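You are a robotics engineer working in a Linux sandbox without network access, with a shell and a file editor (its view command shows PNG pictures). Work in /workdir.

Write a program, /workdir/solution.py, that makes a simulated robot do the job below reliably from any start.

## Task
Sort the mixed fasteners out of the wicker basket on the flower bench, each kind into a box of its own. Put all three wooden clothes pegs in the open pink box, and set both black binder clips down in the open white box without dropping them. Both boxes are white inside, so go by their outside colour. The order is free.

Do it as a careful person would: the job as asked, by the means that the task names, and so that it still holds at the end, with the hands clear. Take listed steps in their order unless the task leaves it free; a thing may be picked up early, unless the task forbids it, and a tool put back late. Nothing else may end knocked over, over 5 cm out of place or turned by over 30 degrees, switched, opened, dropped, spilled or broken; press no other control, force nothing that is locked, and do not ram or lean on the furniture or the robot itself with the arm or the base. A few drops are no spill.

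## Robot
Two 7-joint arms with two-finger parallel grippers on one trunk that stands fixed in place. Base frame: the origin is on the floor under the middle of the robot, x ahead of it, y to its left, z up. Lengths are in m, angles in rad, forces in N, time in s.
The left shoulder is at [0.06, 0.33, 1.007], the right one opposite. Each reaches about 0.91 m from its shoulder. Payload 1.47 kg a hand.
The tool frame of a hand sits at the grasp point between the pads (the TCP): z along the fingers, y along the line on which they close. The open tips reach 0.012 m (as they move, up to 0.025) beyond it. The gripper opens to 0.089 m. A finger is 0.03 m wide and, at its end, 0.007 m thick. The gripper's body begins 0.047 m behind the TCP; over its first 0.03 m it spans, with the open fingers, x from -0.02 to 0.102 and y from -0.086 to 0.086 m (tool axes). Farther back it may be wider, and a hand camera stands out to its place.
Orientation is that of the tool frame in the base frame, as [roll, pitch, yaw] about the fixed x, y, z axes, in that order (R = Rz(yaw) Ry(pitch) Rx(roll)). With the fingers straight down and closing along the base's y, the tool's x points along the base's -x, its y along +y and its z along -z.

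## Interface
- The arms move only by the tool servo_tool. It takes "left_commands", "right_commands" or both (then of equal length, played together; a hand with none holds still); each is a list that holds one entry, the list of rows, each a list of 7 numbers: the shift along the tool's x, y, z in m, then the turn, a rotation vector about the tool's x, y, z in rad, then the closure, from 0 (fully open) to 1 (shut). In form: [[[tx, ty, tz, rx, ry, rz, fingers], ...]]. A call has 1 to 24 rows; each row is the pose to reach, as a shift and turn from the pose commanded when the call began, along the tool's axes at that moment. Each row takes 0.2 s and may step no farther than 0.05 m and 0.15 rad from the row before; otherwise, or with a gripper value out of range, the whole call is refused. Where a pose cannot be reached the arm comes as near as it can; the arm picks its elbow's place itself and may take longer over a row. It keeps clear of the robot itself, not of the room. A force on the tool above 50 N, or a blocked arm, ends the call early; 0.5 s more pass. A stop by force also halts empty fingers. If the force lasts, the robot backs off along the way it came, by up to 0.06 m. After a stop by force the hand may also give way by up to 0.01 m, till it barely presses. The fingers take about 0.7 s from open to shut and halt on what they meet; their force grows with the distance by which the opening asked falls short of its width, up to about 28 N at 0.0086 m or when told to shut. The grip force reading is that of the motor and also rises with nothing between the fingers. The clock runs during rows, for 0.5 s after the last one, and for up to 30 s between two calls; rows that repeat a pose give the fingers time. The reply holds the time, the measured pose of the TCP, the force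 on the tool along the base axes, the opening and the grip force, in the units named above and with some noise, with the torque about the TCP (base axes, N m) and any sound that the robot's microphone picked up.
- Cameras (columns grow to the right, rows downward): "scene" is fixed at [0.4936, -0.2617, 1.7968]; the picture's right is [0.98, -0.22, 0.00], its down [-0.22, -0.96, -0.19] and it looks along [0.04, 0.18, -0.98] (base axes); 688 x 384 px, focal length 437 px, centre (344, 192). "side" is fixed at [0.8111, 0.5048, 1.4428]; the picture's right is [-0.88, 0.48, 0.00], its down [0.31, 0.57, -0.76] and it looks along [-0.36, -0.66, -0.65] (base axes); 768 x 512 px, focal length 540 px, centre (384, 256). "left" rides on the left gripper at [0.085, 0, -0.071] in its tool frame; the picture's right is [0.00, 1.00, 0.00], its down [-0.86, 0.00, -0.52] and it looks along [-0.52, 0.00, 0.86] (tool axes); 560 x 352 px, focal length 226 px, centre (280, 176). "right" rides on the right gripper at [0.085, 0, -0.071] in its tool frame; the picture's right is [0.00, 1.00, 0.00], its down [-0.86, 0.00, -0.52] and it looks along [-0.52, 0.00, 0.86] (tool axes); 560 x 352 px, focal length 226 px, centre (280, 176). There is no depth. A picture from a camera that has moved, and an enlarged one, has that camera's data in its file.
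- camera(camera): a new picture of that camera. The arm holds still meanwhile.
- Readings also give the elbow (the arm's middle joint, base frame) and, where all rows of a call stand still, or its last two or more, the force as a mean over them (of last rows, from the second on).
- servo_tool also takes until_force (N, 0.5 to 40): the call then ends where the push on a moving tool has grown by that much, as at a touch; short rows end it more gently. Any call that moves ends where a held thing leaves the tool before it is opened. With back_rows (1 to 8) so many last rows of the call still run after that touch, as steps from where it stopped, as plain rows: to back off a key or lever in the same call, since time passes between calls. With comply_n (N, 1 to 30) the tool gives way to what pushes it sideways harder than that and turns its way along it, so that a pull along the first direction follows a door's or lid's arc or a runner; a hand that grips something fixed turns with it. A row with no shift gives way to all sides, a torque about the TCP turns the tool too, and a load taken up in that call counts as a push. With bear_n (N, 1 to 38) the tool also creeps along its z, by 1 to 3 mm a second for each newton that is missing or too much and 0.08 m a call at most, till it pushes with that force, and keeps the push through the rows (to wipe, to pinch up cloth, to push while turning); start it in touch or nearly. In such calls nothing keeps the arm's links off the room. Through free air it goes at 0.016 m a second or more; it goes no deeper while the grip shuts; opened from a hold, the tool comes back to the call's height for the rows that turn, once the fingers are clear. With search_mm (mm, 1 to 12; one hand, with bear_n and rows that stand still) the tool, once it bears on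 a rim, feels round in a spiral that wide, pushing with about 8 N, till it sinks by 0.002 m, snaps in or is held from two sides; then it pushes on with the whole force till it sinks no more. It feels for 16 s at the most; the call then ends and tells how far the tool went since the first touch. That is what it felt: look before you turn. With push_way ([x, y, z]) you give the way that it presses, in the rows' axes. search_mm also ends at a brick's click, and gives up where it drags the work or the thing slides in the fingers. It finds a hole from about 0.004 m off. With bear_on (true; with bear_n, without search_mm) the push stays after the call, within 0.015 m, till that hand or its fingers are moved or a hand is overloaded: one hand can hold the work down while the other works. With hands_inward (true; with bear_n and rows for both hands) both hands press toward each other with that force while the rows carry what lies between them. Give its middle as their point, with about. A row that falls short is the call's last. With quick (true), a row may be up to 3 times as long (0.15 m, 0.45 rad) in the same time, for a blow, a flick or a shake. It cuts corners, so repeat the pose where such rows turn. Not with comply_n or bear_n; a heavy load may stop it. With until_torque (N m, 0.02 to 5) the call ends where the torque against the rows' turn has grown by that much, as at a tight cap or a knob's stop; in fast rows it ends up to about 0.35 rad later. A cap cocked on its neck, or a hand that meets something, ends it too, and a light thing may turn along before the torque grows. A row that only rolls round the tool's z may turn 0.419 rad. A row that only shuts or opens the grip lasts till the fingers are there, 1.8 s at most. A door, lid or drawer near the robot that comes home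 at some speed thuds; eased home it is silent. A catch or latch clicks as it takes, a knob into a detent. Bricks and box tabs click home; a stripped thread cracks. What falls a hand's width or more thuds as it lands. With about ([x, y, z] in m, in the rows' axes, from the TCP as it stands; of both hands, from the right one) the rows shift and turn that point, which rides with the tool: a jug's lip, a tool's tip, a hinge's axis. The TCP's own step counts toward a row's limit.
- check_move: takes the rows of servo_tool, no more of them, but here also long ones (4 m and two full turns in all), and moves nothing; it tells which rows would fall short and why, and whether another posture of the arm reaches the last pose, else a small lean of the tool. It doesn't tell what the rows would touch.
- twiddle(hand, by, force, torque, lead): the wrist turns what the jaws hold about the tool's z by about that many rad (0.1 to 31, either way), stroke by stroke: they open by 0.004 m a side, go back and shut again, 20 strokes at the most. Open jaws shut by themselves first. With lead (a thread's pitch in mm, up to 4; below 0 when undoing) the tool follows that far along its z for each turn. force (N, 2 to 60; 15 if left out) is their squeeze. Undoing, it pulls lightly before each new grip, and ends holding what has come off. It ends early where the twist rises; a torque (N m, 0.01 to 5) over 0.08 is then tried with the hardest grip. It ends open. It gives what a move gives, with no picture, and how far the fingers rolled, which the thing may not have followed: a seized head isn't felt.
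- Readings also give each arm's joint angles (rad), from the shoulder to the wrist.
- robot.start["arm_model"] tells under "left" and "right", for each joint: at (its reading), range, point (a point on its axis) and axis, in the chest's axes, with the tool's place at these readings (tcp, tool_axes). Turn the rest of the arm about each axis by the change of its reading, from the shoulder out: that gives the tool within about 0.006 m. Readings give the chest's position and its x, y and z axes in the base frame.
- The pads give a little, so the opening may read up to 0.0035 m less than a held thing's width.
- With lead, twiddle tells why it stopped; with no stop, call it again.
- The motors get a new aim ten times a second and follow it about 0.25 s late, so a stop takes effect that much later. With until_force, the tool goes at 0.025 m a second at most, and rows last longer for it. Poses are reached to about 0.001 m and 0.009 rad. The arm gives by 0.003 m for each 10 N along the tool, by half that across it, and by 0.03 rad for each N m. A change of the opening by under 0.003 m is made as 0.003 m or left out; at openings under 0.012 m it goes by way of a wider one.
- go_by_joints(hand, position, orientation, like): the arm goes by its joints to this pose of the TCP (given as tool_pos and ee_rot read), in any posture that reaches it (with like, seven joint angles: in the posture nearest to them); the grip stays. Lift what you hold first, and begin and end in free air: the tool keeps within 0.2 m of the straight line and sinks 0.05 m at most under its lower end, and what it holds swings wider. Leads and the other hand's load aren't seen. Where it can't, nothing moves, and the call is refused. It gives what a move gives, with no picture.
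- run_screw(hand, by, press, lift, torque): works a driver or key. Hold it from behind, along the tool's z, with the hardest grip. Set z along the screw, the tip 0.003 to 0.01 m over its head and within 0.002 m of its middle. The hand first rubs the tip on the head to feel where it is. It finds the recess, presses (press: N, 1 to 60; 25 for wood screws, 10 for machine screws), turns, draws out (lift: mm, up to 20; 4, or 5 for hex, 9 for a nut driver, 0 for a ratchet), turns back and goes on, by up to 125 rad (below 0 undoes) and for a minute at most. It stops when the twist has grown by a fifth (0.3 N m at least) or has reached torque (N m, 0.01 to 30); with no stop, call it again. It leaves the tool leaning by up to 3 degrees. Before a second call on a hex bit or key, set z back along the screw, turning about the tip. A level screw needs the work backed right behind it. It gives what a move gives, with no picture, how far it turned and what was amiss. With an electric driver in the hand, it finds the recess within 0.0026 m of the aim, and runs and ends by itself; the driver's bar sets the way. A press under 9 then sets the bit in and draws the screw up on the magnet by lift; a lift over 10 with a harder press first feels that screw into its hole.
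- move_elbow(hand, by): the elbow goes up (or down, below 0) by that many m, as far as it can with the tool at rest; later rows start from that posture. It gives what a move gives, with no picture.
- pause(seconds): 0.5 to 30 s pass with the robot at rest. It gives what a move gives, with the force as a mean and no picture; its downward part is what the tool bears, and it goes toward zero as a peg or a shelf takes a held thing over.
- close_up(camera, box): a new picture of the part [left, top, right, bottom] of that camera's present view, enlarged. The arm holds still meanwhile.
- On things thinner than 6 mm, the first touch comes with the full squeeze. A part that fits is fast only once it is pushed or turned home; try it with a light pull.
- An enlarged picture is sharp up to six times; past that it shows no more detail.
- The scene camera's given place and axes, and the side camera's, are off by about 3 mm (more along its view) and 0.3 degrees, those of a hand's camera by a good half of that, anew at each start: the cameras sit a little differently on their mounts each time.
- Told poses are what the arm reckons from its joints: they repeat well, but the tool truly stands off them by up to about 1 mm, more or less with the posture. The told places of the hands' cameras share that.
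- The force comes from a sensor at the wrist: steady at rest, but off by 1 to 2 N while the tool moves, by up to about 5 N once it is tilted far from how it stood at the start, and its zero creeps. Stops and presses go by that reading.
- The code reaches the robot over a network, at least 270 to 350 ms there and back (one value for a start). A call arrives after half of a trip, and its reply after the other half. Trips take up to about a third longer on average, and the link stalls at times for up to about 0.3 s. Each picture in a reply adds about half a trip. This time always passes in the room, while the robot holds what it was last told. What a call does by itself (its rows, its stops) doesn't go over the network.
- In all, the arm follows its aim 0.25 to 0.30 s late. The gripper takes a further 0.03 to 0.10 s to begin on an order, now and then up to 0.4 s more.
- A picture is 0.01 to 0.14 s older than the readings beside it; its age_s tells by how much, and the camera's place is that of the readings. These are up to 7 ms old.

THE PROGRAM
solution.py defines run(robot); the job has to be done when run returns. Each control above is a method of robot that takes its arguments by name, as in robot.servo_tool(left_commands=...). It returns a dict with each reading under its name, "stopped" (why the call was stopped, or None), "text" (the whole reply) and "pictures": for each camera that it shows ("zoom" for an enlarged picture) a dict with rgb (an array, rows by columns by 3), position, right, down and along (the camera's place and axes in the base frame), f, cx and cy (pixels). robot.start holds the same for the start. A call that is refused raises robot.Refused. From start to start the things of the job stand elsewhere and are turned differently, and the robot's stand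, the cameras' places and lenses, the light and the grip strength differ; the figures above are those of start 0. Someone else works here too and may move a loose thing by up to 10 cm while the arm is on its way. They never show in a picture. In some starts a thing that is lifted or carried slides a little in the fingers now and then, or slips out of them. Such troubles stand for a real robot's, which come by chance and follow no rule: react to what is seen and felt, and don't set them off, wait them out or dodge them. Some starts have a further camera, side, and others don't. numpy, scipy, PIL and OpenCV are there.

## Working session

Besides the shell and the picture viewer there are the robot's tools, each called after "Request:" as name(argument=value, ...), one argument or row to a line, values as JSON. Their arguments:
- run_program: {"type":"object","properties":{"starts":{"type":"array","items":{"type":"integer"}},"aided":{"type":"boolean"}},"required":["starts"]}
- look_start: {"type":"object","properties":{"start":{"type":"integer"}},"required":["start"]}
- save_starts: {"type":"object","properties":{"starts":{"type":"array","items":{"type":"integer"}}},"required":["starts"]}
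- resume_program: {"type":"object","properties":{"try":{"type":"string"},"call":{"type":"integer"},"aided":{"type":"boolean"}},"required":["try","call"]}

Start 0 reads:
t: 0.0
left_tool_pos: [0.3694, 0.1286, 1.0784]
left_ee_rot: [3.14, 0.0, 3.14]
left_contact_force: [0.0, 0.0, 0.0]
left_moment: [0.0, 0.0, 0.0]
left_width: 0.0887
left_grip_force: 0.1
left_joint angles: [0.71, -0.372, -0.108, 2.087, -0.04, 1.424, -2.527]
left_elbow: [0.0199, 0.3719, 1.2992]
right_tool_pos: [0.3479, -0.1796, 1.145]
right_ee_rot: [3.141, 0.001, 3.142]
right_contact_force: [0.0, 0.0, 0.0]
right_moment: [0.0, 0.0, 0.0]
right_width: 0.0887
right_grip_force: 0.0
right_joint angles: [1.141, -0.552, -0.438, 1.974, -0.227, 1.67, -2.403]
right_elbow: [0.0329, -0.442, 1.2822]
chest position: [0.0, -0.0, 1.007]
chest axes: [[1.0, 0.0, 0.0], [0.0, 1.0, 0.0], [0.0, 0.0, 1.0]]
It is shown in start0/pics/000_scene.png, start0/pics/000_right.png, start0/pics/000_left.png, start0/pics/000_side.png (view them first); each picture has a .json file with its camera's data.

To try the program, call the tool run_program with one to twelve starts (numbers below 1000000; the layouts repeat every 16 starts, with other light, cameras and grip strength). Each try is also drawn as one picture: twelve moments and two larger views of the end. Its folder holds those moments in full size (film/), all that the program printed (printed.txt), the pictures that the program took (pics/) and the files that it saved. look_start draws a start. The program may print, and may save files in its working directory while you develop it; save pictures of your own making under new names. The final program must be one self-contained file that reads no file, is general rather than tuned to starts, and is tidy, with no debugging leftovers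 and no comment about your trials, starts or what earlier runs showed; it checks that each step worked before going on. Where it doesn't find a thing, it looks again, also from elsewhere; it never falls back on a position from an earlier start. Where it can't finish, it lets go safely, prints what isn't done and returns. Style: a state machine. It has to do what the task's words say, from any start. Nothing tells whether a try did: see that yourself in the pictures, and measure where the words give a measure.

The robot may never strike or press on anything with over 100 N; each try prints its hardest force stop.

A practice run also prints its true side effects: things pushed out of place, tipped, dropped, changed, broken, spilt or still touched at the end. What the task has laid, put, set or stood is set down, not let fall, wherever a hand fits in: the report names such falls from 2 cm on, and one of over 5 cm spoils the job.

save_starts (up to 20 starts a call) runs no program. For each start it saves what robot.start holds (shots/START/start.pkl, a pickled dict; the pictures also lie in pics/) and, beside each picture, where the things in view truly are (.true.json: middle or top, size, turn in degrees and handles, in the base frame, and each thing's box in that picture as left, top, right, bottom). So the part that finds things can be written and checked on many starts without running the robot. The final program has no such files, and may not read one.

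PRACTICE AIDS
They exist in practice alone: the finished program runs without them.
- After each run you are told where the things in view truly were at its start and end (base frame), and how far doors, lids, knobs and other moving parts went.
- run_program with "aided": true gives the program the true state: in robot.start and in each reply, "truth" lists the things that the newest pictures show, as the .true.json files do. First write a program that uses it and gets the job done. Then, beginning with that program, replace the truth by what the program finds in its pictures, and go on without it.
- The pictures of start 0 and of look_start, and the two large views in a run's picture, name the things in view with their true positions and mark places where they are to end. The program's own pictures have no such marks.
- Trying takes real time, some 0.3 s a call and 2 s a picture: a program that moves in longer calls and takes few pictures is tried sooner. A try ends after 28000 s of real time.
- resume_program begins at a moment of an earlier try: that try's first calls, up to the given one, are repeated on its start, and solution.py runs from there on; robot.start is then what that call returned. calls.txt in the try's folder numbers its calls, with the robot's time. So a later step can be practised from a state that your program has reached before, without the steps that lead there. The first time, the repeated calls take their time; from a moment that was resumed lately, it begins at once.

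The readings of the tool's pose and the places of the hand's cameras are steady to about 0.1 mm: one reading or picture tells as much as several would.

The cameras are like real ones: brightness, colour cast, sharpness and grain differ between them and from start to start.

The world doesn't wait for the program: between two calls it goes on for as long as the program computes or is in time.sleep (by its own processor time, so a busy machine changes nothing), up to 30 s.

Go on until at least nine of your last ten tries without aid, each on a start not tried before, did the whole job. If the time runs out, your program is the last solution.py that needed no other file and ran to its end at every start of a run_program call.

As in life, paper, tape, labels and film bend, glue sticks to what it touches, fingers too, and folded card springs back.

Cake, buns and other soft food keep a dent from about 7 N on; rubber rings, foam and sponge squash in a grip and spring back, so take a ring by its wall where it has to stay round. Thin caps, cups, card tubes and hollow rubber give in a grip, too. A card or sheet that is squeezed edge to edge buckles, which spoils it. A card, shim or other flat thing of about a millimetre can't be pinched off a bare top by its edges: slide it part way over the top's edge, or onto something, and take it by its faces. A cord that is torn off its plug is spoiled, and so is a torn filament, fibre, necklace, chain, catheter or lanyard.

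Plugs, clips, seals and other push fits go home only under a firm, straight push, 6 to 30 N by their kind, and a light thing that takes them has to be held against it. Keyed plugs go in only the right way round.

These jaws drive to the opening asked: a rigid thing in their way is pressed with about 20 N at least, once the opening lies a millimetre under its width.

```bash
cd /workdir; ls -laR . | head -50; for f in start0/pics/*.json; do echo $f; cat $f; echo; done; nproc; free -g; python3 -c "import numpy, scipy, cv2, PIL, sys; print(sys.version, numpy.__version__, scipy.__version__, cv2.__version__, PIL.__version__)"; pip list 2>/dev/null
```

```text
.:
total 16
drwxr-xr-x  4 agent agent 4096 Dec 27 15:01 .
drwxr-xr-x 22 root  root  4096 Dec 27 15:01 ..
drwxr-xr-x  2 agent agent 4096 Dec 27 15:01 pics
drwxr-xr-x  3 agent agent 4096 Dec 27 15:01 start0

./pics:
total 8
drwxr-xr-x 2 agent agent 4096 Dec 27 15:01 .
drwxr-xr-x 4 agent agent 4096 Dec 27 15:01 ..

./start0:
total 12
drwxr-xr-x 3 agent agent 4096 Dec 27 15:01 .
drwxr-xr-x 4 agent agent 4096 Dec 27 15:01 ..
drwxr-xr-x 2 agent agent 4096 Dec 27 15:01 pics

./start0/pics:
total 1712
drwxr-xr-x 2 agent agent   4096 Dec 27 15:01 .
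drwxr-xr-x 3 agent agent   4096 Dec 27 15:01 ..
-rw-r--r-- 1 agent agent    195 Jan  1  1970 000_left.json
-rw-r--r-- 1 agent agent 299739 Jan  1  1970 000_left.png
-rw-r--r-- 1 agent agent    198 Jan  1  1970 000_right.json
-rw-r--r-- 1 agent agent 295419 Jan  1  1970 000_right.png
-rw-r--r-- 1 agent agent    198 Jan  1  1970 000_scene.json
-rw-r--r-- 1 agent agent 450970 Jan  1  1970 000_scene.png
-rw-r--r-- 1 agent agent    197 Jan  1  1970 000_side.json
-rw-r--r-- 1 agent agent 670756 Jan  1  1970 000_side.png
start0/pics/000_left.json
{"position": [0.2844, 0.1274, 1.1496], "right": [0.0008, 1.0, 0.0009], "down": [0.8566, -0.0012, 0.5161], "along": [0.5161, 0.0003, -0.8566], "f": 225.6, "cx": 280.0, "cy": 176.0, "age_s": 0.045}
start0/pics/000_right.json
{"position": [0.2626, -0.1806, 1.2154], "right": [-0.0001, 1.0, -0.0001], "down": [0.8556, 0.0001, 0.5177], "along": [0.5177, -0.0001, -0.8556], "f": 225.6, "cx": 280.0, "cy": 176.0, "age_s": 0.048}
start0/pics/000_scene.json
{"position": [0.4936, -0.2617, 1.7968], "right": [0.9751, -0.2216, 0.0], "down": [-0.2177, -0.958, -0.1868], "along": [0.0414, 0.1822, -0.9824], "f": 437.4, "cx": 344.0, "cy": 192.0, "age_s": 0.116}
start0/pics/000_side.json
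{"position": [0.8111, 0.5048, 1.4428], "right": [-0.8768, 0.4809, 0.0], "down": [0.314, 0.5725, -0.7574], "along": [-0.3642, -0.6641, -0.6529], "f": 539.5, "cx": 384.0, "cy": 256.0, "age_s": 0.085}
2
               total        used        free      shared  buff/cache   available
Mem:               3           0           3           0           0           3
Swap:              0           0           0
3.13.15 (main, Aug  5 2026, 12:25:43) [GCC 15.3.0] 2.3.5 1.16.1 4.12.0 12.3.0
```

View /workdir/start0/pics/000_scene.png

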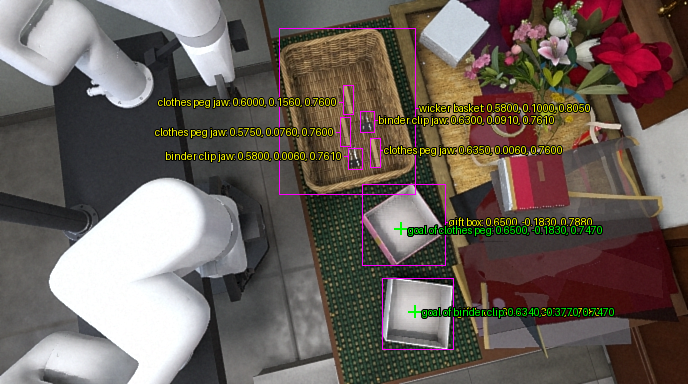

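View /workdir/start0/pics/000_right.png

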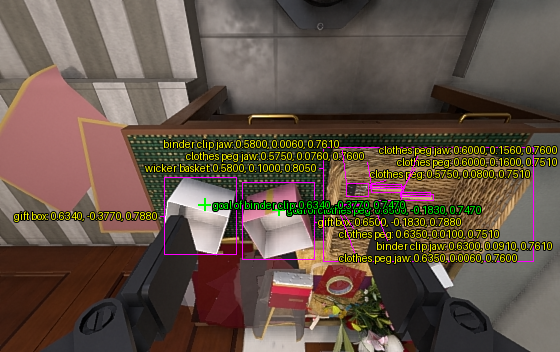

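View /workdir/start0/pics/000_left.png

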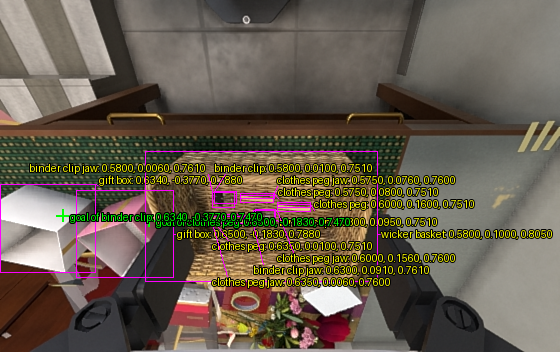

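View /workdir/start0/pics/000_side.png

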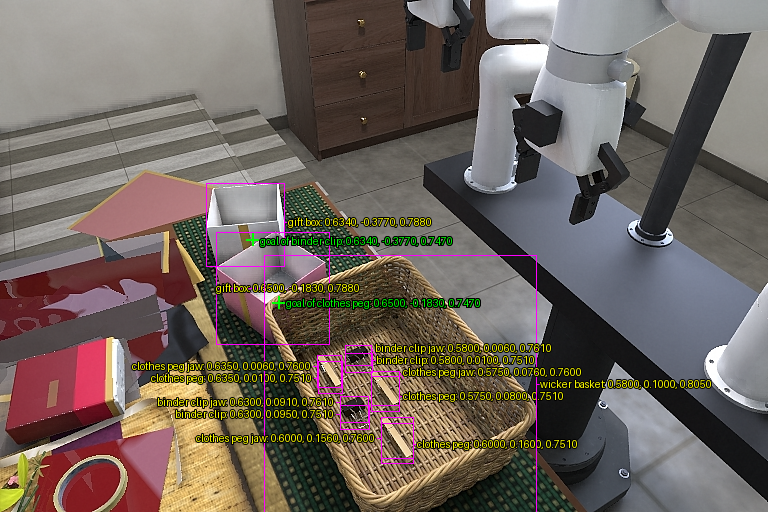

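Request:
save_starts(
  starts=[0,1,2,3,4,5,6,7,8,9,10,11,12,13,14,15],
)

```text
shots/0: start.pkl, pics/000_scene.true.json, pics/000_right.true.json, pics/000_left.true.json, pics/000_side.true.json
shots/1: start.pkl, pics/000_scene.true.json, pics/000_right.true.json, pics/000_left.true.json, pics/000_side.true.json
shots/2: start.pkl, pics/000_scene.true.json, pics/000_right.true.json, pics/000_left.true.json, pics/000_side.true.json
shots/3: start.pkl, pics/000_scene.true.json, pics/000_right.true.json, pics/000_left.true.json, pics/000_side.true.json
shots/4: start.pkl, pics/000_scene.true.json, pics/000_right.true.json, pics/000_left.true.json, pics/000_side.true.json
shots/5: start.pkl, pics/000_scene.true.json, pics/000_right.true.json, pics/000_left.true.json, pics/000_side.true.json
shots/6: start.pkl, pics/000_scene.true.json, pics/000_right.true.json, pics/000_left.true.json, pics/000_side.true.json
shots/7: start.pkl, pics/000_scene.true.json, pics/000_right.true.json, pics/000_left.true.json, pics/000_side.true.json
shots/8: start.pkl, pics/000_scene.true.json, pics/000_right.true.json, pics/000_left.true.json, pics/000_side.true.json
shots/9: start.pkl, pics/000_scene.true.json, pics/000_right.true.json, pics/000_left.true.json, pics/000_side.true.json
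shots/10: start.pkl, pics/000_scene.true.json, pics/000_right.true.json, pics/000_left.true.json, pics/000_side.true.json
shots/11: start.pkl, pics/000_scene.true.json, pics/000_right.true.json, pics/000_left.true.json, pics/000_side.true.json
shots/12: start.pkl, pics/000_scene.true.json, pics/000_right.true.json, pics/000_left.true.json, pics/000_side.true.json
shots/13: start.pkl, pics/000_scene.true.json, pics/000_right.true.json, pics/000_left.true.json, pics/000_side.true.json
shots/14: start.pkl, pics/000_scene.true.json, pics/000_right.true.json, pics/000_left.true.json, pics/000_side.true.json
shots/15: start.pkl, pics/000_scene.true.json, pics/000_right.true.json, pics/000_left.true.json, pics/000_side.true.json
```

```bash
cd /workdir; ls -R shots/0; cat shots/0/pics/000_scene.true.json; echo; python3 -c "
import pickle
d=pickle.load(open('shots/0/start.pkl','rb'))
for k,v in d.items():
    if k=='pictures':
        for c,p in v.items(): print(c,{a:(b.shape if a=='rgb' else b) for a,b in p.items()})
    else: print(k,repr(v))
"
```

```text
shots/0:
pics
start.pkl

shots/0/pics:
000_left.json
000_left.png
000_left.true.json
000_right.json
000_right.png
000_right.true.json
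000_scene.json
000_scene.png
000_scene.true.json
000_side.json
000_side.png
000_side.true.json
{"time_s": 0.0, "things": [{"name": "clothes peg", "centre": [0.575, 0.08, 0.751], "size": [0.072, 0.01, 0.006], "yaw": -90.0, "tilt": 0, "foot_top_z": [0.748, 0.754]}, {"name": "gift box", "centre": [0.65, -0.183, 0.788], "size": [0.131, 0.131, 0.097], "yaw": -70.0, "tilt": 0, "foot_top_z": [0.74, 0.837], "box": [362, 184, 445, 265]}, {"name": "clothes peg", "centre": [0.635, 0.01, 0.751], "size": [0.072, 0.01, 0.006], "yaw": -90.0, "tilt": 0, "foot_top_z": [0.748, 0.754]}, {"name": "clothes peg", "centre": [0.6, 0.16, 0.751], "size": [0.072, 0.01, 0.006], "yaw": -90.0, "tilt": 0, "foot_top_z": [0.748, 0.754]}, {"name": "binder clip", "centre": [0.63, 0.095, 0.751], "size": [0.05, 0.032, 0.008], "yaw": -90.0, "tilt": 0, "foot_top_z": [0.747, 0.756]}, {"name": "gift box", "centre": [0.634, -0.377, 0.788], "size": [0.131, 0.131, 0.097], "yaw": -20.0, "tilt": 0, "foot_top_z": [0.74, 0.837], "box": [382, 278, 453, 349]}, {"name": "binder clip", "centre": [0.58, 0.01, 0.751], "size": [0.05, 0.032, 0.008], "yaw": -90.0, "tilt": 0, "foot_top_z": [0.747, 0.756]}, {"name": "wicker basket", "centre": [0.58, 0.1, 0.805], "size": [0.36, 0.25, 0.13], "yaw": -90.0, "tilt": 0, "foot_top_z": [0.74, 0.87], "box": [279, 28, 415, 194]}, {"name": "clothes peg jaw", "centre": [0.575, 0.076, 0.76], "moves": "turns", "axis": [-1.0, 0.0, 0.0], "pivot": [0.575, 0.079, 0.755], "now": -0.0, "shut_open": [0.0, 17.0], "box": [340, 117, 350, 146]}, {"name": "clothes peg jaw", "centre": [0.6, 0.156, 0.76], "moves": "turns", "axis": [-1.0, 0.0, 0.0], "pivot": [0.6, 0.159, 0.755], "now": -0.0, "shut_open": [0.0, 17.0], "box": [343, 85, 353, 114]}, {"name": "binder clip jaw", "centre": [0.58, 0.006, 0.761], "moves":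 "turns", "axis": [-1.0, 0.0, 0.0], "pivot": [0.58, 0.004, 0.755], "now": -0.0, "shut_open": [0.0, 28.0], "box": [348, 148, 362, 169]}, {"name": "binder clip jaw", "centre": [0.63, 0.091, 0.761], "moves": "turns", "axis": [-1.0, 0.0, 0.0], "pivot": [0.63, 0.089, 0.755], "now": -0.0, "shut_open": [0.0, 28.0], "box": [360, 111, 374, 132]}, {"name": "clothes peg jaw", "centre": [0.635, 0.006, 0.76], "moves": "turns", "axis": [-1.0, 0.0, 0.0], "pivot": [0.635, 0.009, 0.755], "now": -0.0, "shut_open": [0.0, 17.0], "box": [370, 138, 380, 167]}]}
stopped None
text 't: 0.0\nleft_tool_pos: [0.3694, 0.1286, 1.0784]\nleft_ee_rot: [3.14, 0.0, 3.14]\nleft_contact_force: [0.0, 0.0, 0.0]\nleft_moment: [0.0, 0.0, 0.0]\nleft_width: 0.0887\nleft_grip_force: 0.1\nleft_joint angles: [0.71, -0.372, -0.108, 2.087, -0.04, 1.424, -2.527]\nleft_elbow: [0.0199, 0.3719, 1.2992]\nright_tool_pos: [0.3479, -0.1796, 1.145]\nright_ee_rot: [3.141, 0.001, 3.142]\nright_contact_force: [0.0, 0.0, 0.0]\nright_moment: [0.0, 0.0, 0.0]\nright_width: 0.0887\nright_grip_force: 0.0\nright_joint angles: [1.141, -0.552, -0.438, 1.974, -0.227, 1.67, -2.403]\nright_elbow: [0.0329, -0.442, 1.2822]\nchest position: [0.0, -0.0, 1.007]\nchest axes: [[1.0, 0.0, 0.0], [0.0, 1.0, 0.0], [0.0, 0.0, 1.0]]'
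t 0.0
left_tool_pos [0.3694, 0.1286, 1.0784]
left_ee_rot [3.14, 0.0, 3.14]
left_contact_force [0.0, 0.0, 0.0]
left_moment [0.0, 0.0, 0.0]
left_width 0.0887
left_grip_force 0.1
left_joint angles [0.71, -0.372, -0.108, 2.087, -0.04, 1.424, -2.527]
left_elbow [0.0199, 0.3719, 1.2992]
right_tool_pos [0.3479, -0.1796, 1.145]
right_ee_rot [3.141, 0.001, 3.142]
right_contact_force [0.0, 0.0, 0.0]
right_moment [0.0, 0.0, 0.0]
right_width 0.0887
right_grip_force 0.0
right_joint angles [1.141, -0.552, -0.438, 1.974, -0.227, 1.67, -2.403]
right_elbow [0.0329, -0.442, 1.2822]
chest position [0.0, -0.0, 1.007]
chest axes [[1.0, 0.0, 0.0], [0.0, 1.0, 0.0], [0.0, 0.0, 1.0]]
scene {'position': array([ 0.4936, -0.2617,  1.7968]), 'right': array([ 0.9751, -0.2216,  0.    ]), 'down': array([-0.2177, -0.958 , -0.1868]), 'along': array([ 0.0414,  0.1822, -0.9824]), 'f': 437.4, 'cx': 344.0, 'cy': 192.0, 'age_s': 0.116, 'rgb': (384, 688, 3)}
right {'position': array([ 0.2626, -0.1806,  1.2154]), 'right': array([-1.e-04,  1.e+00, -1.e-04]), 'down': array([8.556e-01, 1.000e-04, 5.177e-01]), 'along': array([ 5.177e-01, -1.000e-04, -8.556e-01]), 'f': 225.6, 'cx': 280.0, 'cy': 176.0, 'age_s': 0.048, 'rgb': (352, 560, 3)}
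left {'position': array([0.2844, 0.1274, 1.1496]), 'right': array([8.e-04, 1.e+00, 9.e-04]), 'down': array([ 0.8566, -0.0012,  0.5161]), 'along': array([ 5.161e-01,  3.000e-04, -8.566e-01]), 'f': 225.6, 'cx': 280.0, 'cy': 176.0, 'age_s': 0.045, 'rgb': (352, 560, 3)}
side {'position': array([0.8111, 0.5048, 1.4428]), 'right': array([-0.8768,  0.4809,  0.    ]), 'down': array([ 0.314 ,  0.5725, -0.7574]), 'along': array([-0.3642, -0.6641, -0.6529]), 'f': 539.5, 'cx': 384.0, 'cy': 256.0, 'age_s': 0.085, 'rgb': (512, 768, 3)}
arm_model {'left': {'at': [0.7107, -0.3721, -0.10804, 2.08811, -0.04049, 1.42489, -2.52671], 'range': [[-3.05433, 3.05433], [-2.02458, 2.05949], [-3.05433, 3.05433], [-0.05236, 3.15905], [-3.05433, 3.05433], [-1.65806, 3.10669], [-3.05433, 3.05433]], 'point': [[0.06, 0.33, 0.0], [0.06, 0.33, 0.0], [-0.0207, 0.3995, 0.273], [0.0198, 0.3721, 0.2919], [0.3074, 0.1723, 0.3183], [0.3074, 0.1723, 0.3183], [0.3694, 0.1285, 0.2212]], 'axis': [[0.0, 0.0, -1.0], [0.6524, 0.7579, 0.0], [0.2755, -0.2372, -0.9316], [0.5725, 0.819, -0.0392], [-0.8074, 0.5715, 0.1465], [0.5778, 0.8162, 0.0009], [0.0005, -0.0015, 1.0]], 'slides': [False, False, False, False, False, False, False], 'tcp': [0.3693, 0.1287, 0.0714], 'tool_axes': [[-1.0, 0.0012, 0.0005], [0.0012, 1.0, 0.0015], [-0.0005, 0.0015, -1.0]]}, 'right': {'at': [1.14162, -0.55117, -0.43895, 1.97449, -0.22619, 1.67063, -2.40332], 'range': [[-3.05433, 3.05433], [-2.02458, 2.05949], [-3.05433, 3.05433], [-0.05236, 3.15905], [-3.05433, 3.05433], [-1.65806, 3.10669], [-3.05433, 3.05433]], 'point': [[0.06, -0.33, 0.0], [0.06, -0.33, 0.0], [-0.0038, -0.4695, 0.2496], [0.0333, -0.442, 0.2745], [0.2914, -0.2307, 0.3843], [0.2914, -0.2307, 0.3843], [0.3478, -0.1795, 0.2875]], 'axis': [[0.0, 0.0, 1.0], [-0.9093, 0.4161, 0.0],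 [-0.2179, -0.4762, 0.8519], [-0.6725, 0.7059, 0.2225], [0.7361, 0.6693, 0.1013], [-0.6727, 0.7399, -0.0006], [0.0016, 0.0006, -1.0]], 'slides': [False, False, False, False, False, False, False], 'tcp': [0.348, -0.1794, 0.1377], 'tool_axes': [[-1.0, 0.0004, -0.0016], [0.0004, 1.0, 0.0006], [0.0016, 0.0006, -1.0]]}}
```

```bash
cd /workdir; mkdir -p dev; cat > dev/mont.py <<'E'
import pickle, numpy as np, cv2, sys
from PIL import Image
def mont(ims, cols):
    h=max(i.shape[0] for i in ims); w=max(i.shape[1] for i in ims)
    rows=(len(ims)+cols-1)//cols
    M=np.zeros((rows*h,cols*w,3),np.uint8)
    for k,i in enumerate(ims):
        M[k//cols*h:k//cols*h+i.shape[0],k%cols*w:k%cols*w+i.shape[1]]=i
    return M
if __name__=='__main__':
    for cam in ['scene','left','right','side']:
        for half in (0,1):
            ims=[]
            for s in range(half*8,half*8+8):
                d=pickle.load(open(f'shots/{s}/start.pkl','rb'))
                if cam in d['pictures']:
                    im=d['pictures'][cam]['rgb'].copy()
                    cv2.putText(im,str(s),(5,25),0,0.9,(255,255,0),2)
                    ims.append(im)
            Image.fromarray(mont(ims,2)).save(f'dev/m_{cam}{half}.png')
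E
python3 dev/mont.py
```

```text
(no output)
```

View /workdir/dev/m_scene0.png

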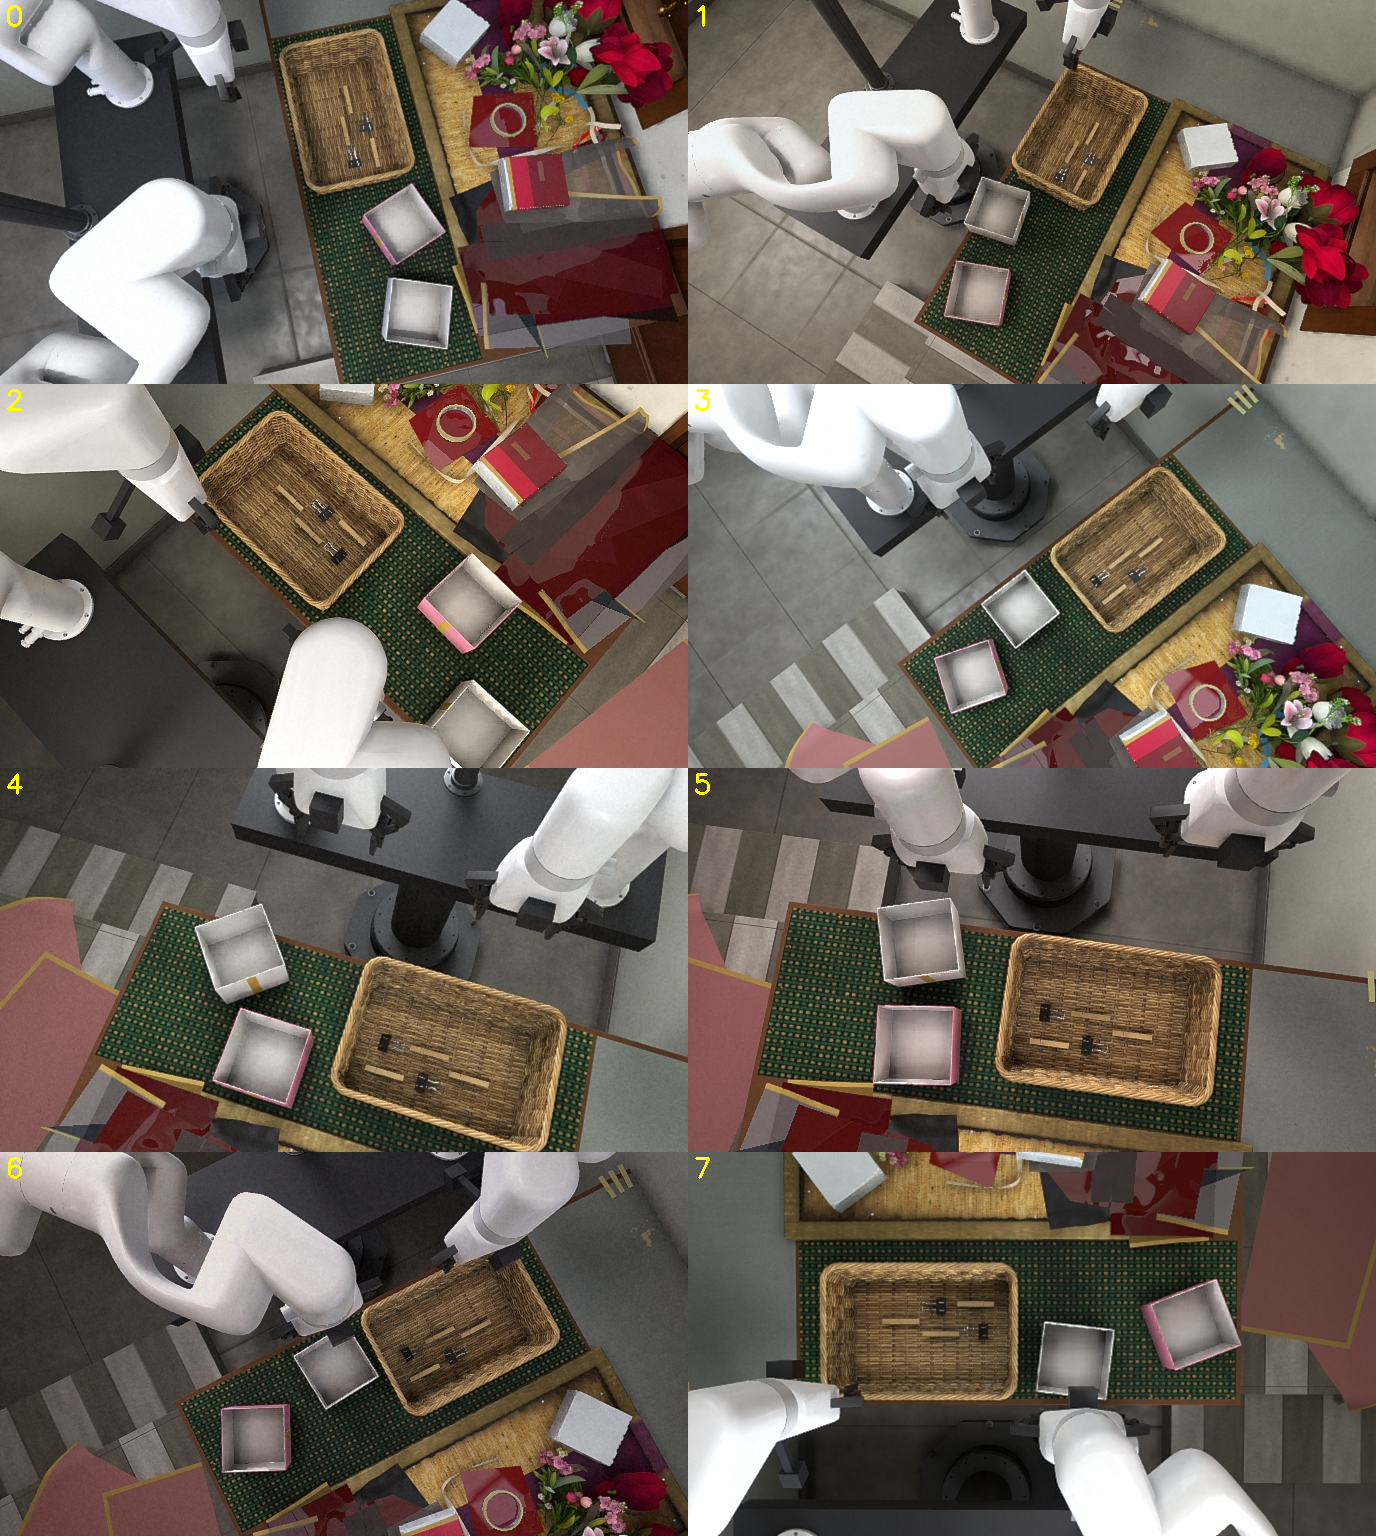

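View /workdir/dev/m_scene1.png

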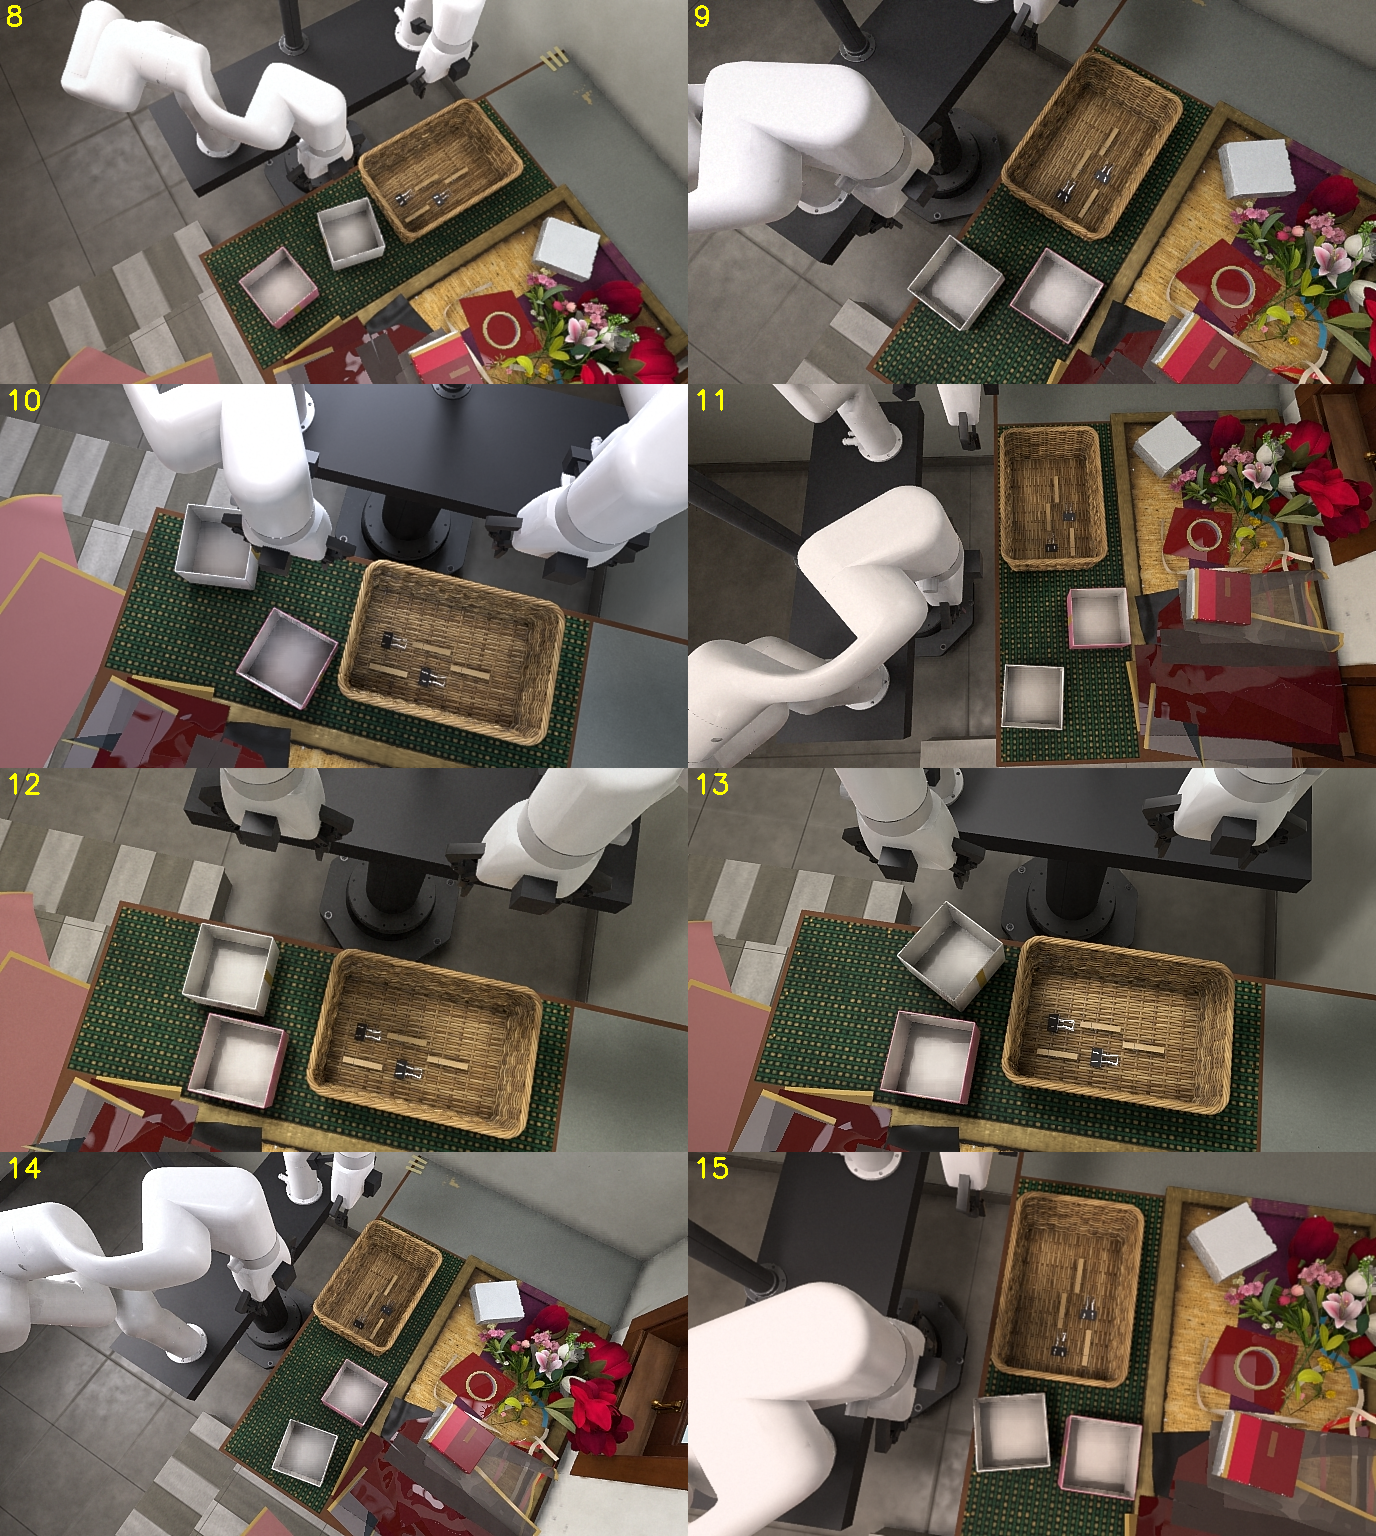

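```bash
cd /workdir; cat > dev/truth.py <<'E'
import json, pickle, glob, sys
def things(s):
    out={}
    for f in glob.glob(f'shots/{s}/pics/*.true.json'):
        for t in json.load(open(f))['things']:
            out[(t['name'],tuple(t['centre']))]=t
    return sorted(out.values(),key=lambda t:t['name'])
if __name__=='__main__':
  for s in map(int,sys.argv[1:]):
    d=pickle.load(open(f'shots/{s}/start.pkl','rb'))
    print('==',s,d['left_tool_pos'],d['right_tool_pos'],d['chest position'],list(d['pictures']), d['pictures']['scene']['position'], d['pictures']['scene']['f'], d['pictures']['left']['f'])
    for t in things(s):
        if 'jaw' in t['name']: continue
        print('  ',t['name'],t['centre'],t['size'] if 'b' in t['name'][:1] or 'box' in t['name'] or 'basket' in t['name'] else '',t['yaw'],t['tilt'] or '')
E
python3 dev/truth.py $(seq 0 15)
```

```text
== 0 [0.3694, 0.1286, 1.0784] [0.3479, -0.1796, 1.145] [0.0, -0.0, 1.007] ['scene', 'right', 'left', 'side'] [ 0.4936 -0.2617  1.7968] 437.4 225.6
   binder clip [0.63, 0.095, 0.751] [0.05, 0.032, 0.008] -90.0 
   binder clip [0.58, 0.01, 0.751] [0.05, 0.032, 0.008] -90.0 
   clothes peg [0.575, 0.08, 0.751]  -90.0 
   clothes peg [0.635, 0.01, 0.751]  -90.0 
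   clothes peg [0.6, 0.16, 0.751]  -90.0 
   gift box [0.65, -0.183, 0.788] [0.131, 0.131, 0.097] -70.0 
   gift box [0.634, -0.377, 0.788] [0.131, 0.131, 0.097] -20.0 
   wicker basket [0.58, 0.1, 0.805] [0.36, 0.25, 0.13] -90.0 
== 1 [0.4611, 0.1743, 1.0691] [0.4011, -0.2307, 1.0832] [0.0001, -0.0001, 1.0072] ['scene', 'right', 'left', 'side'] [ 0.6304 -0.3611  1.7625] 380.9 225.6
   binder clip [0.58, 0.095, 0.751] [0.05, 0.032, 0.008] -90.0 
   binder clip [0.53, 0.01, 0.751] [0.05, 0.032, 0.008] -90.0 
   clothes peg [0.525, 0.08, 0.751]  -90.0 
   clothes peg [0.585, 0.01, 0.751]  -90.0 
   clothes peg [0.55, 0.16, 0.751]  -90.0 
   gift box [0.5, -0.386, 0.788] [0.131, 0.131, 0.097] -71.0 
   gift box [0.436, -0.183, 0.788] [0.131, 0.131, 0.097] -79.0 
   wicker basket [0.53, 0.1, 0.805] [0.36, 0.25, 0.13] -90.0 
== 2 [0.3685, 0.1325, 1.1158] [0.338, -0.1975, 1.1386] [0.0, -0.0, 1.007] ['scene', 'right', 'left', 'side'] [ 0.3213 -0.2216  1.794 ] 522.1 225.6
   binder clip [0.58, 0.095, 0.751] [0.05, 0.032, 0.008] -90.0 
   binder clip [0.53, 0.01, 0.751] [0.05, 0.032, 0.008] -90.0 
   clothes peg [0.525, 0.08, 0.751]  -90.0 
   clothes peg [0.585, 0.01, 0.751]  -90.0 
   clothes peg [0.55, 0.16, 0.751]  -90.0 
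   gift box [0.626, -0.262, 0.788] [0.131, 0.131, 0.097] -94.0 
   gift box [0.449, -0.423, 0.788] [0.131, 0.131, 0.097] 0.0 
   wicker basket [0.53, 0.1, 0.805] [0.36, 0.25, 0.13] -90.0 
== 3 [0.3804, 0.0926, 1.1312] [0.3327, -0.2072, 1.1529] [0.0002, 0.0, 1.0071] ['scene', 'right', 'left', 'side'] [ 0.5718 -0.2554  1.8082] 414.8 225.6
   binder clip [0.63, 0.045, 0.751] [0.05, 0.032, 0.008] -90.0 
   binder clip [0.58, -0.04, 0.751] [0.05, 0.032, 0.008] -90.0 
   clothes peg [0.575, 0.03, 0.751]  -90.0 
   clothes peg [0.635, -0.04, 0.751]  -90.0 
   clothes peg [0.6, 0.11, 0.751]  -90.0 
   gift box [0.57, -0.436, 0.788] [0.131, 0.131, 0.097] -20.0 
   gift box [0.52, -0.25, 0.788] [0.131, 0.131, 0.097] -90.0 
   wicker basket [0.58, 0.05, 0.805] [0.36, 0.25, 0.13] -90.0 
== 4 [0.3756, 0.111, 1.0795] [0.3635, -0.1457, 1.1505] [0.0002, -0.0002, 1.0071] ['scene', 'right', 'left', 'side'] [ 0.7261 -0.0238  1.7369] 527.5 225.6
   binder clip [0.58, 0.095, 0.751] [0.05, 0.032, 0.008] -90.0 
   binder clip [0.53, 0.01, 0.751] [0.05, 0.032, 0.008] -90.0 
   clothes peg [0.525, 0.08, 0.751]  -90.0 
   clothes peg [0.585, 0.01, 0.751]  -90.0 
   clothes peg [0.55, 0.16, 0.751]  -90.0 
   gift box [0.63, -0.2, 0.788] [0.131, 0.131, 0.097] -90.0 
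   gift box [0.456, -0.31, 0.788] [0.131, 0.131, 0.097] 129.0 
   wicker basket [0.53, 0.1, 0.805] [0.36, 0.25, 0.13] -90.0 
== 5 [0.3342, 0.2041, 1.1484] [0.3769, -0.109, 1.071] [-0.0001, 0.0, 1.007] ['scene', 'right', 'left', 'side'] [0.585  0.0226 1.7396] 527.5 225.6
   binder clip [0.58, 0.145, 0.751] [0.05, 0.032, 0.008] -90.0 
   binder clip [0.53, 0.06, 0.751] [0.05, 0.032, 0.008] -90.0 
   clothes peg [0.525, 0.13, 0.751]  -90.0 
   clothes peg [0.585, 0.06, 0.751]  -90.0 
   clothes peg [0.55, 0.21, 0.751]  -90.0 
   gift box [0.618, -0.17, 0.788] [0.131, 0.131, 0.097] -83.0 
   gift box [0.437, -0.194, 0.788] [0.131, 0.131, 0.097] 106.0 
   wicker basket [0.53, 0.15, 0.805] [0.36, 0.25, 0.13] -90.0 
== 6 [0.3745, 0.1113, 1.0883] [0.3666, -0.1386, 1.1009] [0.0001, 0.0001, 1.0071] ['scene', 'right', 'left', 'side'] [ 0.4673 -0.1663  1.8094] 466.1 225.6
   binder clip [0.53, 0.095, 0.751] [0.05, 0.032, 0.008] -90.0 
   binder clip [0.48, 0.01, 0.751] [0.05, 0.032, 0.008] -90.0 
   clothes peg [0.475, 0.08, 0.751]  -90.0 
   clothes peg [0.535, 0.01, 0.751]  -90.0 
   clothes peg [0.5, 0.16, 0.751]  -90.0 
   gift box [0.489, -0.384, 0.788] [0.131, 0.131, 0.097] -25.0 
   gift box [0.433, -0.163, 0.788] [0.131, 0.131, 0.097] 4.0 
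   wicker basket [0.48, 0.1, 0.805] [0.36, 0.25, 0.13] -90.0 
== 7 [0.4386, 0.148, 1.0654] [0.4082, -0.2177, 1.0949] [-0.0001, 0.0, 1.0069] ['scene', 'right', 'left', 'side'] [ 0.5316 -0.1604  1.8157] 527.5 225.6
   binder clip [0.58, 0.045, 0.751] [0.05, 0.032, 0.008] -90.0 
   binder clip [0.53, -0.04, 0.751] [0.05, 0.032, 0.008] -90.0 
   clothes peg [0.525, 0.03, 0.751]  -90.0 
   clothes peg [0.585, -0.04, 0.751]  -90.0 
   clothes peg [0.55, 0.11, 0.751]  -90.0 
   gift box [0.543, -0.458, 0.788] [0.131, 0.131, 0.097] -69.0 
   gift box [0.476, -0.235, 0.788] [0.131, 0.131, 0.097] -97.0 
   wicker basket [0.53, 0.05, 0.805] [0.36, 0.25, 0.13] -90.0 
== 8 [0.3729, 0.1212, 1.0853] [0.4238, -0.1866, 1.0713] [0.0001, -0.0001, 1.0071] ['scene', 'right', 'left', 'side'] [ 0.7943 -0.3713  2.0703] 527.5 225.6
   binder clip [0.53, 0.095, 0.751] [0.05, 0.032, 0.008] -90.0 
   binder clip [0.48, 0.01, 0.751] [0.05, 0.032, 0.008] -90.0 
   clothes peg [0.475, 0.08, 0.751]  -90.0 
   clothes peg [0.535, 0.01, 0.751]  -90.0 
   clothes peg [0.5, 0.16, 0.751]  -90.0 
   gift box [0.525, -0.389, 0.788] [0.131, 0.131, 0.097] -81.0 
   gift box [0.499, -0.173, 0.788] [0.131, 0.131, 0.097] 167.0 
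   wicker basket [0.48, 0.1, 0.805] [0.36, 0.25, 0.13] -90.0 
== 9 [0.3817, 0.0877, 1.1006] [0.381, -0.2617, 1.1119] [0.0, 0.0, 1.0071] ['scene', 'right', 'left', 'side'] [ 0.6179 -0.3169  1.7248] 455.8 225.6
   binder clip [0.58, 0.045, 0.751] [0.05, 0.032, 0.008] -90.0 
   binder clip [0.53, -0.04, 0.751] [0.05, 0.032, 0.008] -90.0 
   clothes peg [0.525, 0.03, 0.751]  -90.0 
   clothes peg [0.585, -0.04, 0.751]  -90.0 
   clothes peg [0.55, 0.11, 0.751]  -90.0 
   gift box [0.63, -0.25, 0.788] [0.131, 0.131, 0.097] -90.0 
   gift box [0.451, -0.336, 0.788] [0.131, 0.131, 0.097] -3.0 
   wicker basket [0.53, 0.05, 0.805] [0.36, 0.25, 0.13] -90.0 
== 10 [0.368, 0.1339, 1.1198] [0.4272, -0.1777, 1.0694] [-0.0, 0.0002, 1.0071] ['scene', 'right', 'left', 'side'] [ 0.5966 -0.0645  1.7713] 527.5 225.6
   binder clip [0.53, 0.095, 0.751] [0.05, 0.032, 0.008] -90.0 
   binder clip [0.48, 0.01, 0.751] [0.05, 0.032, 0.008] -90.0 
   clothes peg [0.475, 0.08, 0.751]  -90.0 
   clothes peg [0.535, 0.01, 0.751]  -90.0 
   clothes peg [0.5, 0.16, 0.751]  -90.0 
   gift box [0.563, -0.173, 0.788] [0.131, 0.131, 0.097] -14.0 
   gift box [0.392, -0.357, 0.788] [0.131, 0.131, 0.097] -172.0 
   wicker basket [0.48, 0.1, 0.805] [0.36, 0.25, 0.13] -90.0 
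== 11 [0.3773, 0.1041, 1.1461] [0.3486, -0.1786, 1.1115] [-0.0001, -0.0001, 1.007] ['scene', 'right', 'left', 'side'] [ 0.4726 -0.3434  1.7641] 408.7 225.6
   binder clip [0.58, 0.095, 0.751] [0.05, 0.032, 0.008] -90.0 
   binder clip [0.53, 0.01, 0.751] [0.05, 0.032, 0.008] -90.0 
   clothes peg [0.525, 0.08, 0.751]  -90.0 
   clothes peg [0.585, 0.01, 0.751]  -90.0 
   clothes peg [0.55, 0.16, 0.751]  -90.0 
   gift box [0.63, -0.2, 0.788] [0.131, 0.131, 0.097] -90.0 
   gift box [0.471, -0.372, 0.788] [0.131, 0.131, 0.097] -94.0 
   wicker basket [0.53, 0.1, 0.805] [0.36, 0.25, 0.13] -90.0 
== 12 [0.3722, 0.1215, 1.155] [0.3602, -0.1525, 1.1434] [-0.0001, 0.0001, 1.0069] ['scene', 'right', 'left', 'side'] [ 0.6286 -0.0162  1.7315] 527.5 225.6
   binder clip [0.58, 0.095, 0.751] [0.05, 0.032, 0.008] -90.0 
   binder clip [0.53, 0.01, 0.751] [0.05, 0.032, 0.008] -90.0 
   clothes peg [0.525, 0.08, 0.751]  -90.0 
   clothes peg [0.585, 0.01, 0.751]  -90.0 
   clothes peg [0.55, 0.16, 0.751]  -90.0 
   gift box [0.63, -0.2, 0.788] [0.131, 0.131, 0.097] -90.0 
   gift box [0.477, -0.257, 0.788] [0.131, 0.131, 0.097] -179.0 
   wicker basket [0.53, 0.1, 0.805] [0.36, 0.25, 0.13] -90.0 
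== 13 [0.3668, 0.137, 1.1456] [0.4149, -0.2054, 1.0767] [-0.0001, -0.0, 1.007] ['scene', 'right', 'left', 'side'] [ 0.7022 -0.0128  1.7043] 527.5 225.6
   binder clip [0.58, 0.095, 0.751] [0.05, 0.032, 0.008] -90.0 
   binder clip [0.53, 0.01, 0.751] [0.05, 0.032, 0.008] -90.0 
   clothes peg [0.525, 0.08, 0.751]  -90.0 
   clothes peg [0.585, 0.01, 0.751]  -90.0 
   clothes peg [0.55, 0.16, 0.751]  -90.0 
   gift box [0.63, -0.2, 0.788] [0.131, 0.131, 0.097] -90.0 
   gift box [0.446, -0.202, 0.788] [0.131, 0.131, 0.097] -29.0 
   wicker basket [0.53, 0.1, 0.805] [0.36, 0.25, 0.13] -90.0 
== 14 [0.3724, 0.1225, 1.0958] [0.3593, -0.1565, 1.1484] [-0.0001, 0.0, 1.007] ['scene', 'right', 'left', 'side'] [ 0.629  -0.333   1.7722] 350.3 225.6
   binder clip [0.53, 0.095, 0.751] [0.05, 0.032, 0.008] -90.0 
   binder clip [0.48, 0.01, 0.751] [0.05, 0.032, 0.008] -90.0 
   clothes peg [0.475, 0.08, 0.751]  -90.0 
   clothes peg [0.535, 0.01, 0.751]  -90.0 
   clothes peg [0.5, 0.16, 0.751]  -90.0 
   gift box [0.58, -0.2, 0.788] [0.131, 0.131, 0.097] -90.0 
   gift box [0.551, -0.4, 0.788] [0.131, 0.131, 0.097] -78.0 
   wicker basket [0.48, 0.1, 0.805] [0.36, 0.25, 0.13] -90.0 
== 15 [0.3801, 0.093, 1.1368] [0.3425, -0.1901, 1.1338] [0.0, 0.0, 1.007] ['scene', 'right', 'left', 'side'] [ 0.4968 -0.2402  1.7287] 486.2 225.6
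   binder clip [0.58, 0.045, 0.751] [0.05, 0.032, 0.008] -90.0 
   binder clip [0.53, -0.04, 0.751] [0.05, 0.032, 0.008] -90.0 
   clothes peg [0.525, 0.03, 0.751]  -90.0 
   clothes peg [0.585, -0.04, 0.751]  -90.0 
   clothes peg [0.55, 0.11, 0.751]  -90.0 
   gift box [0.63, -0.25, 0.788] [0.131, 0.131, 0.097] -90.0 
   gift box [0.462, -0.23, 0.788] [0.131, 0.131, 0.097] 103.0 
   wicker basket [0.53, 0.05, 0.805] [0.36, 0.25, 0.13] -90.0 
```

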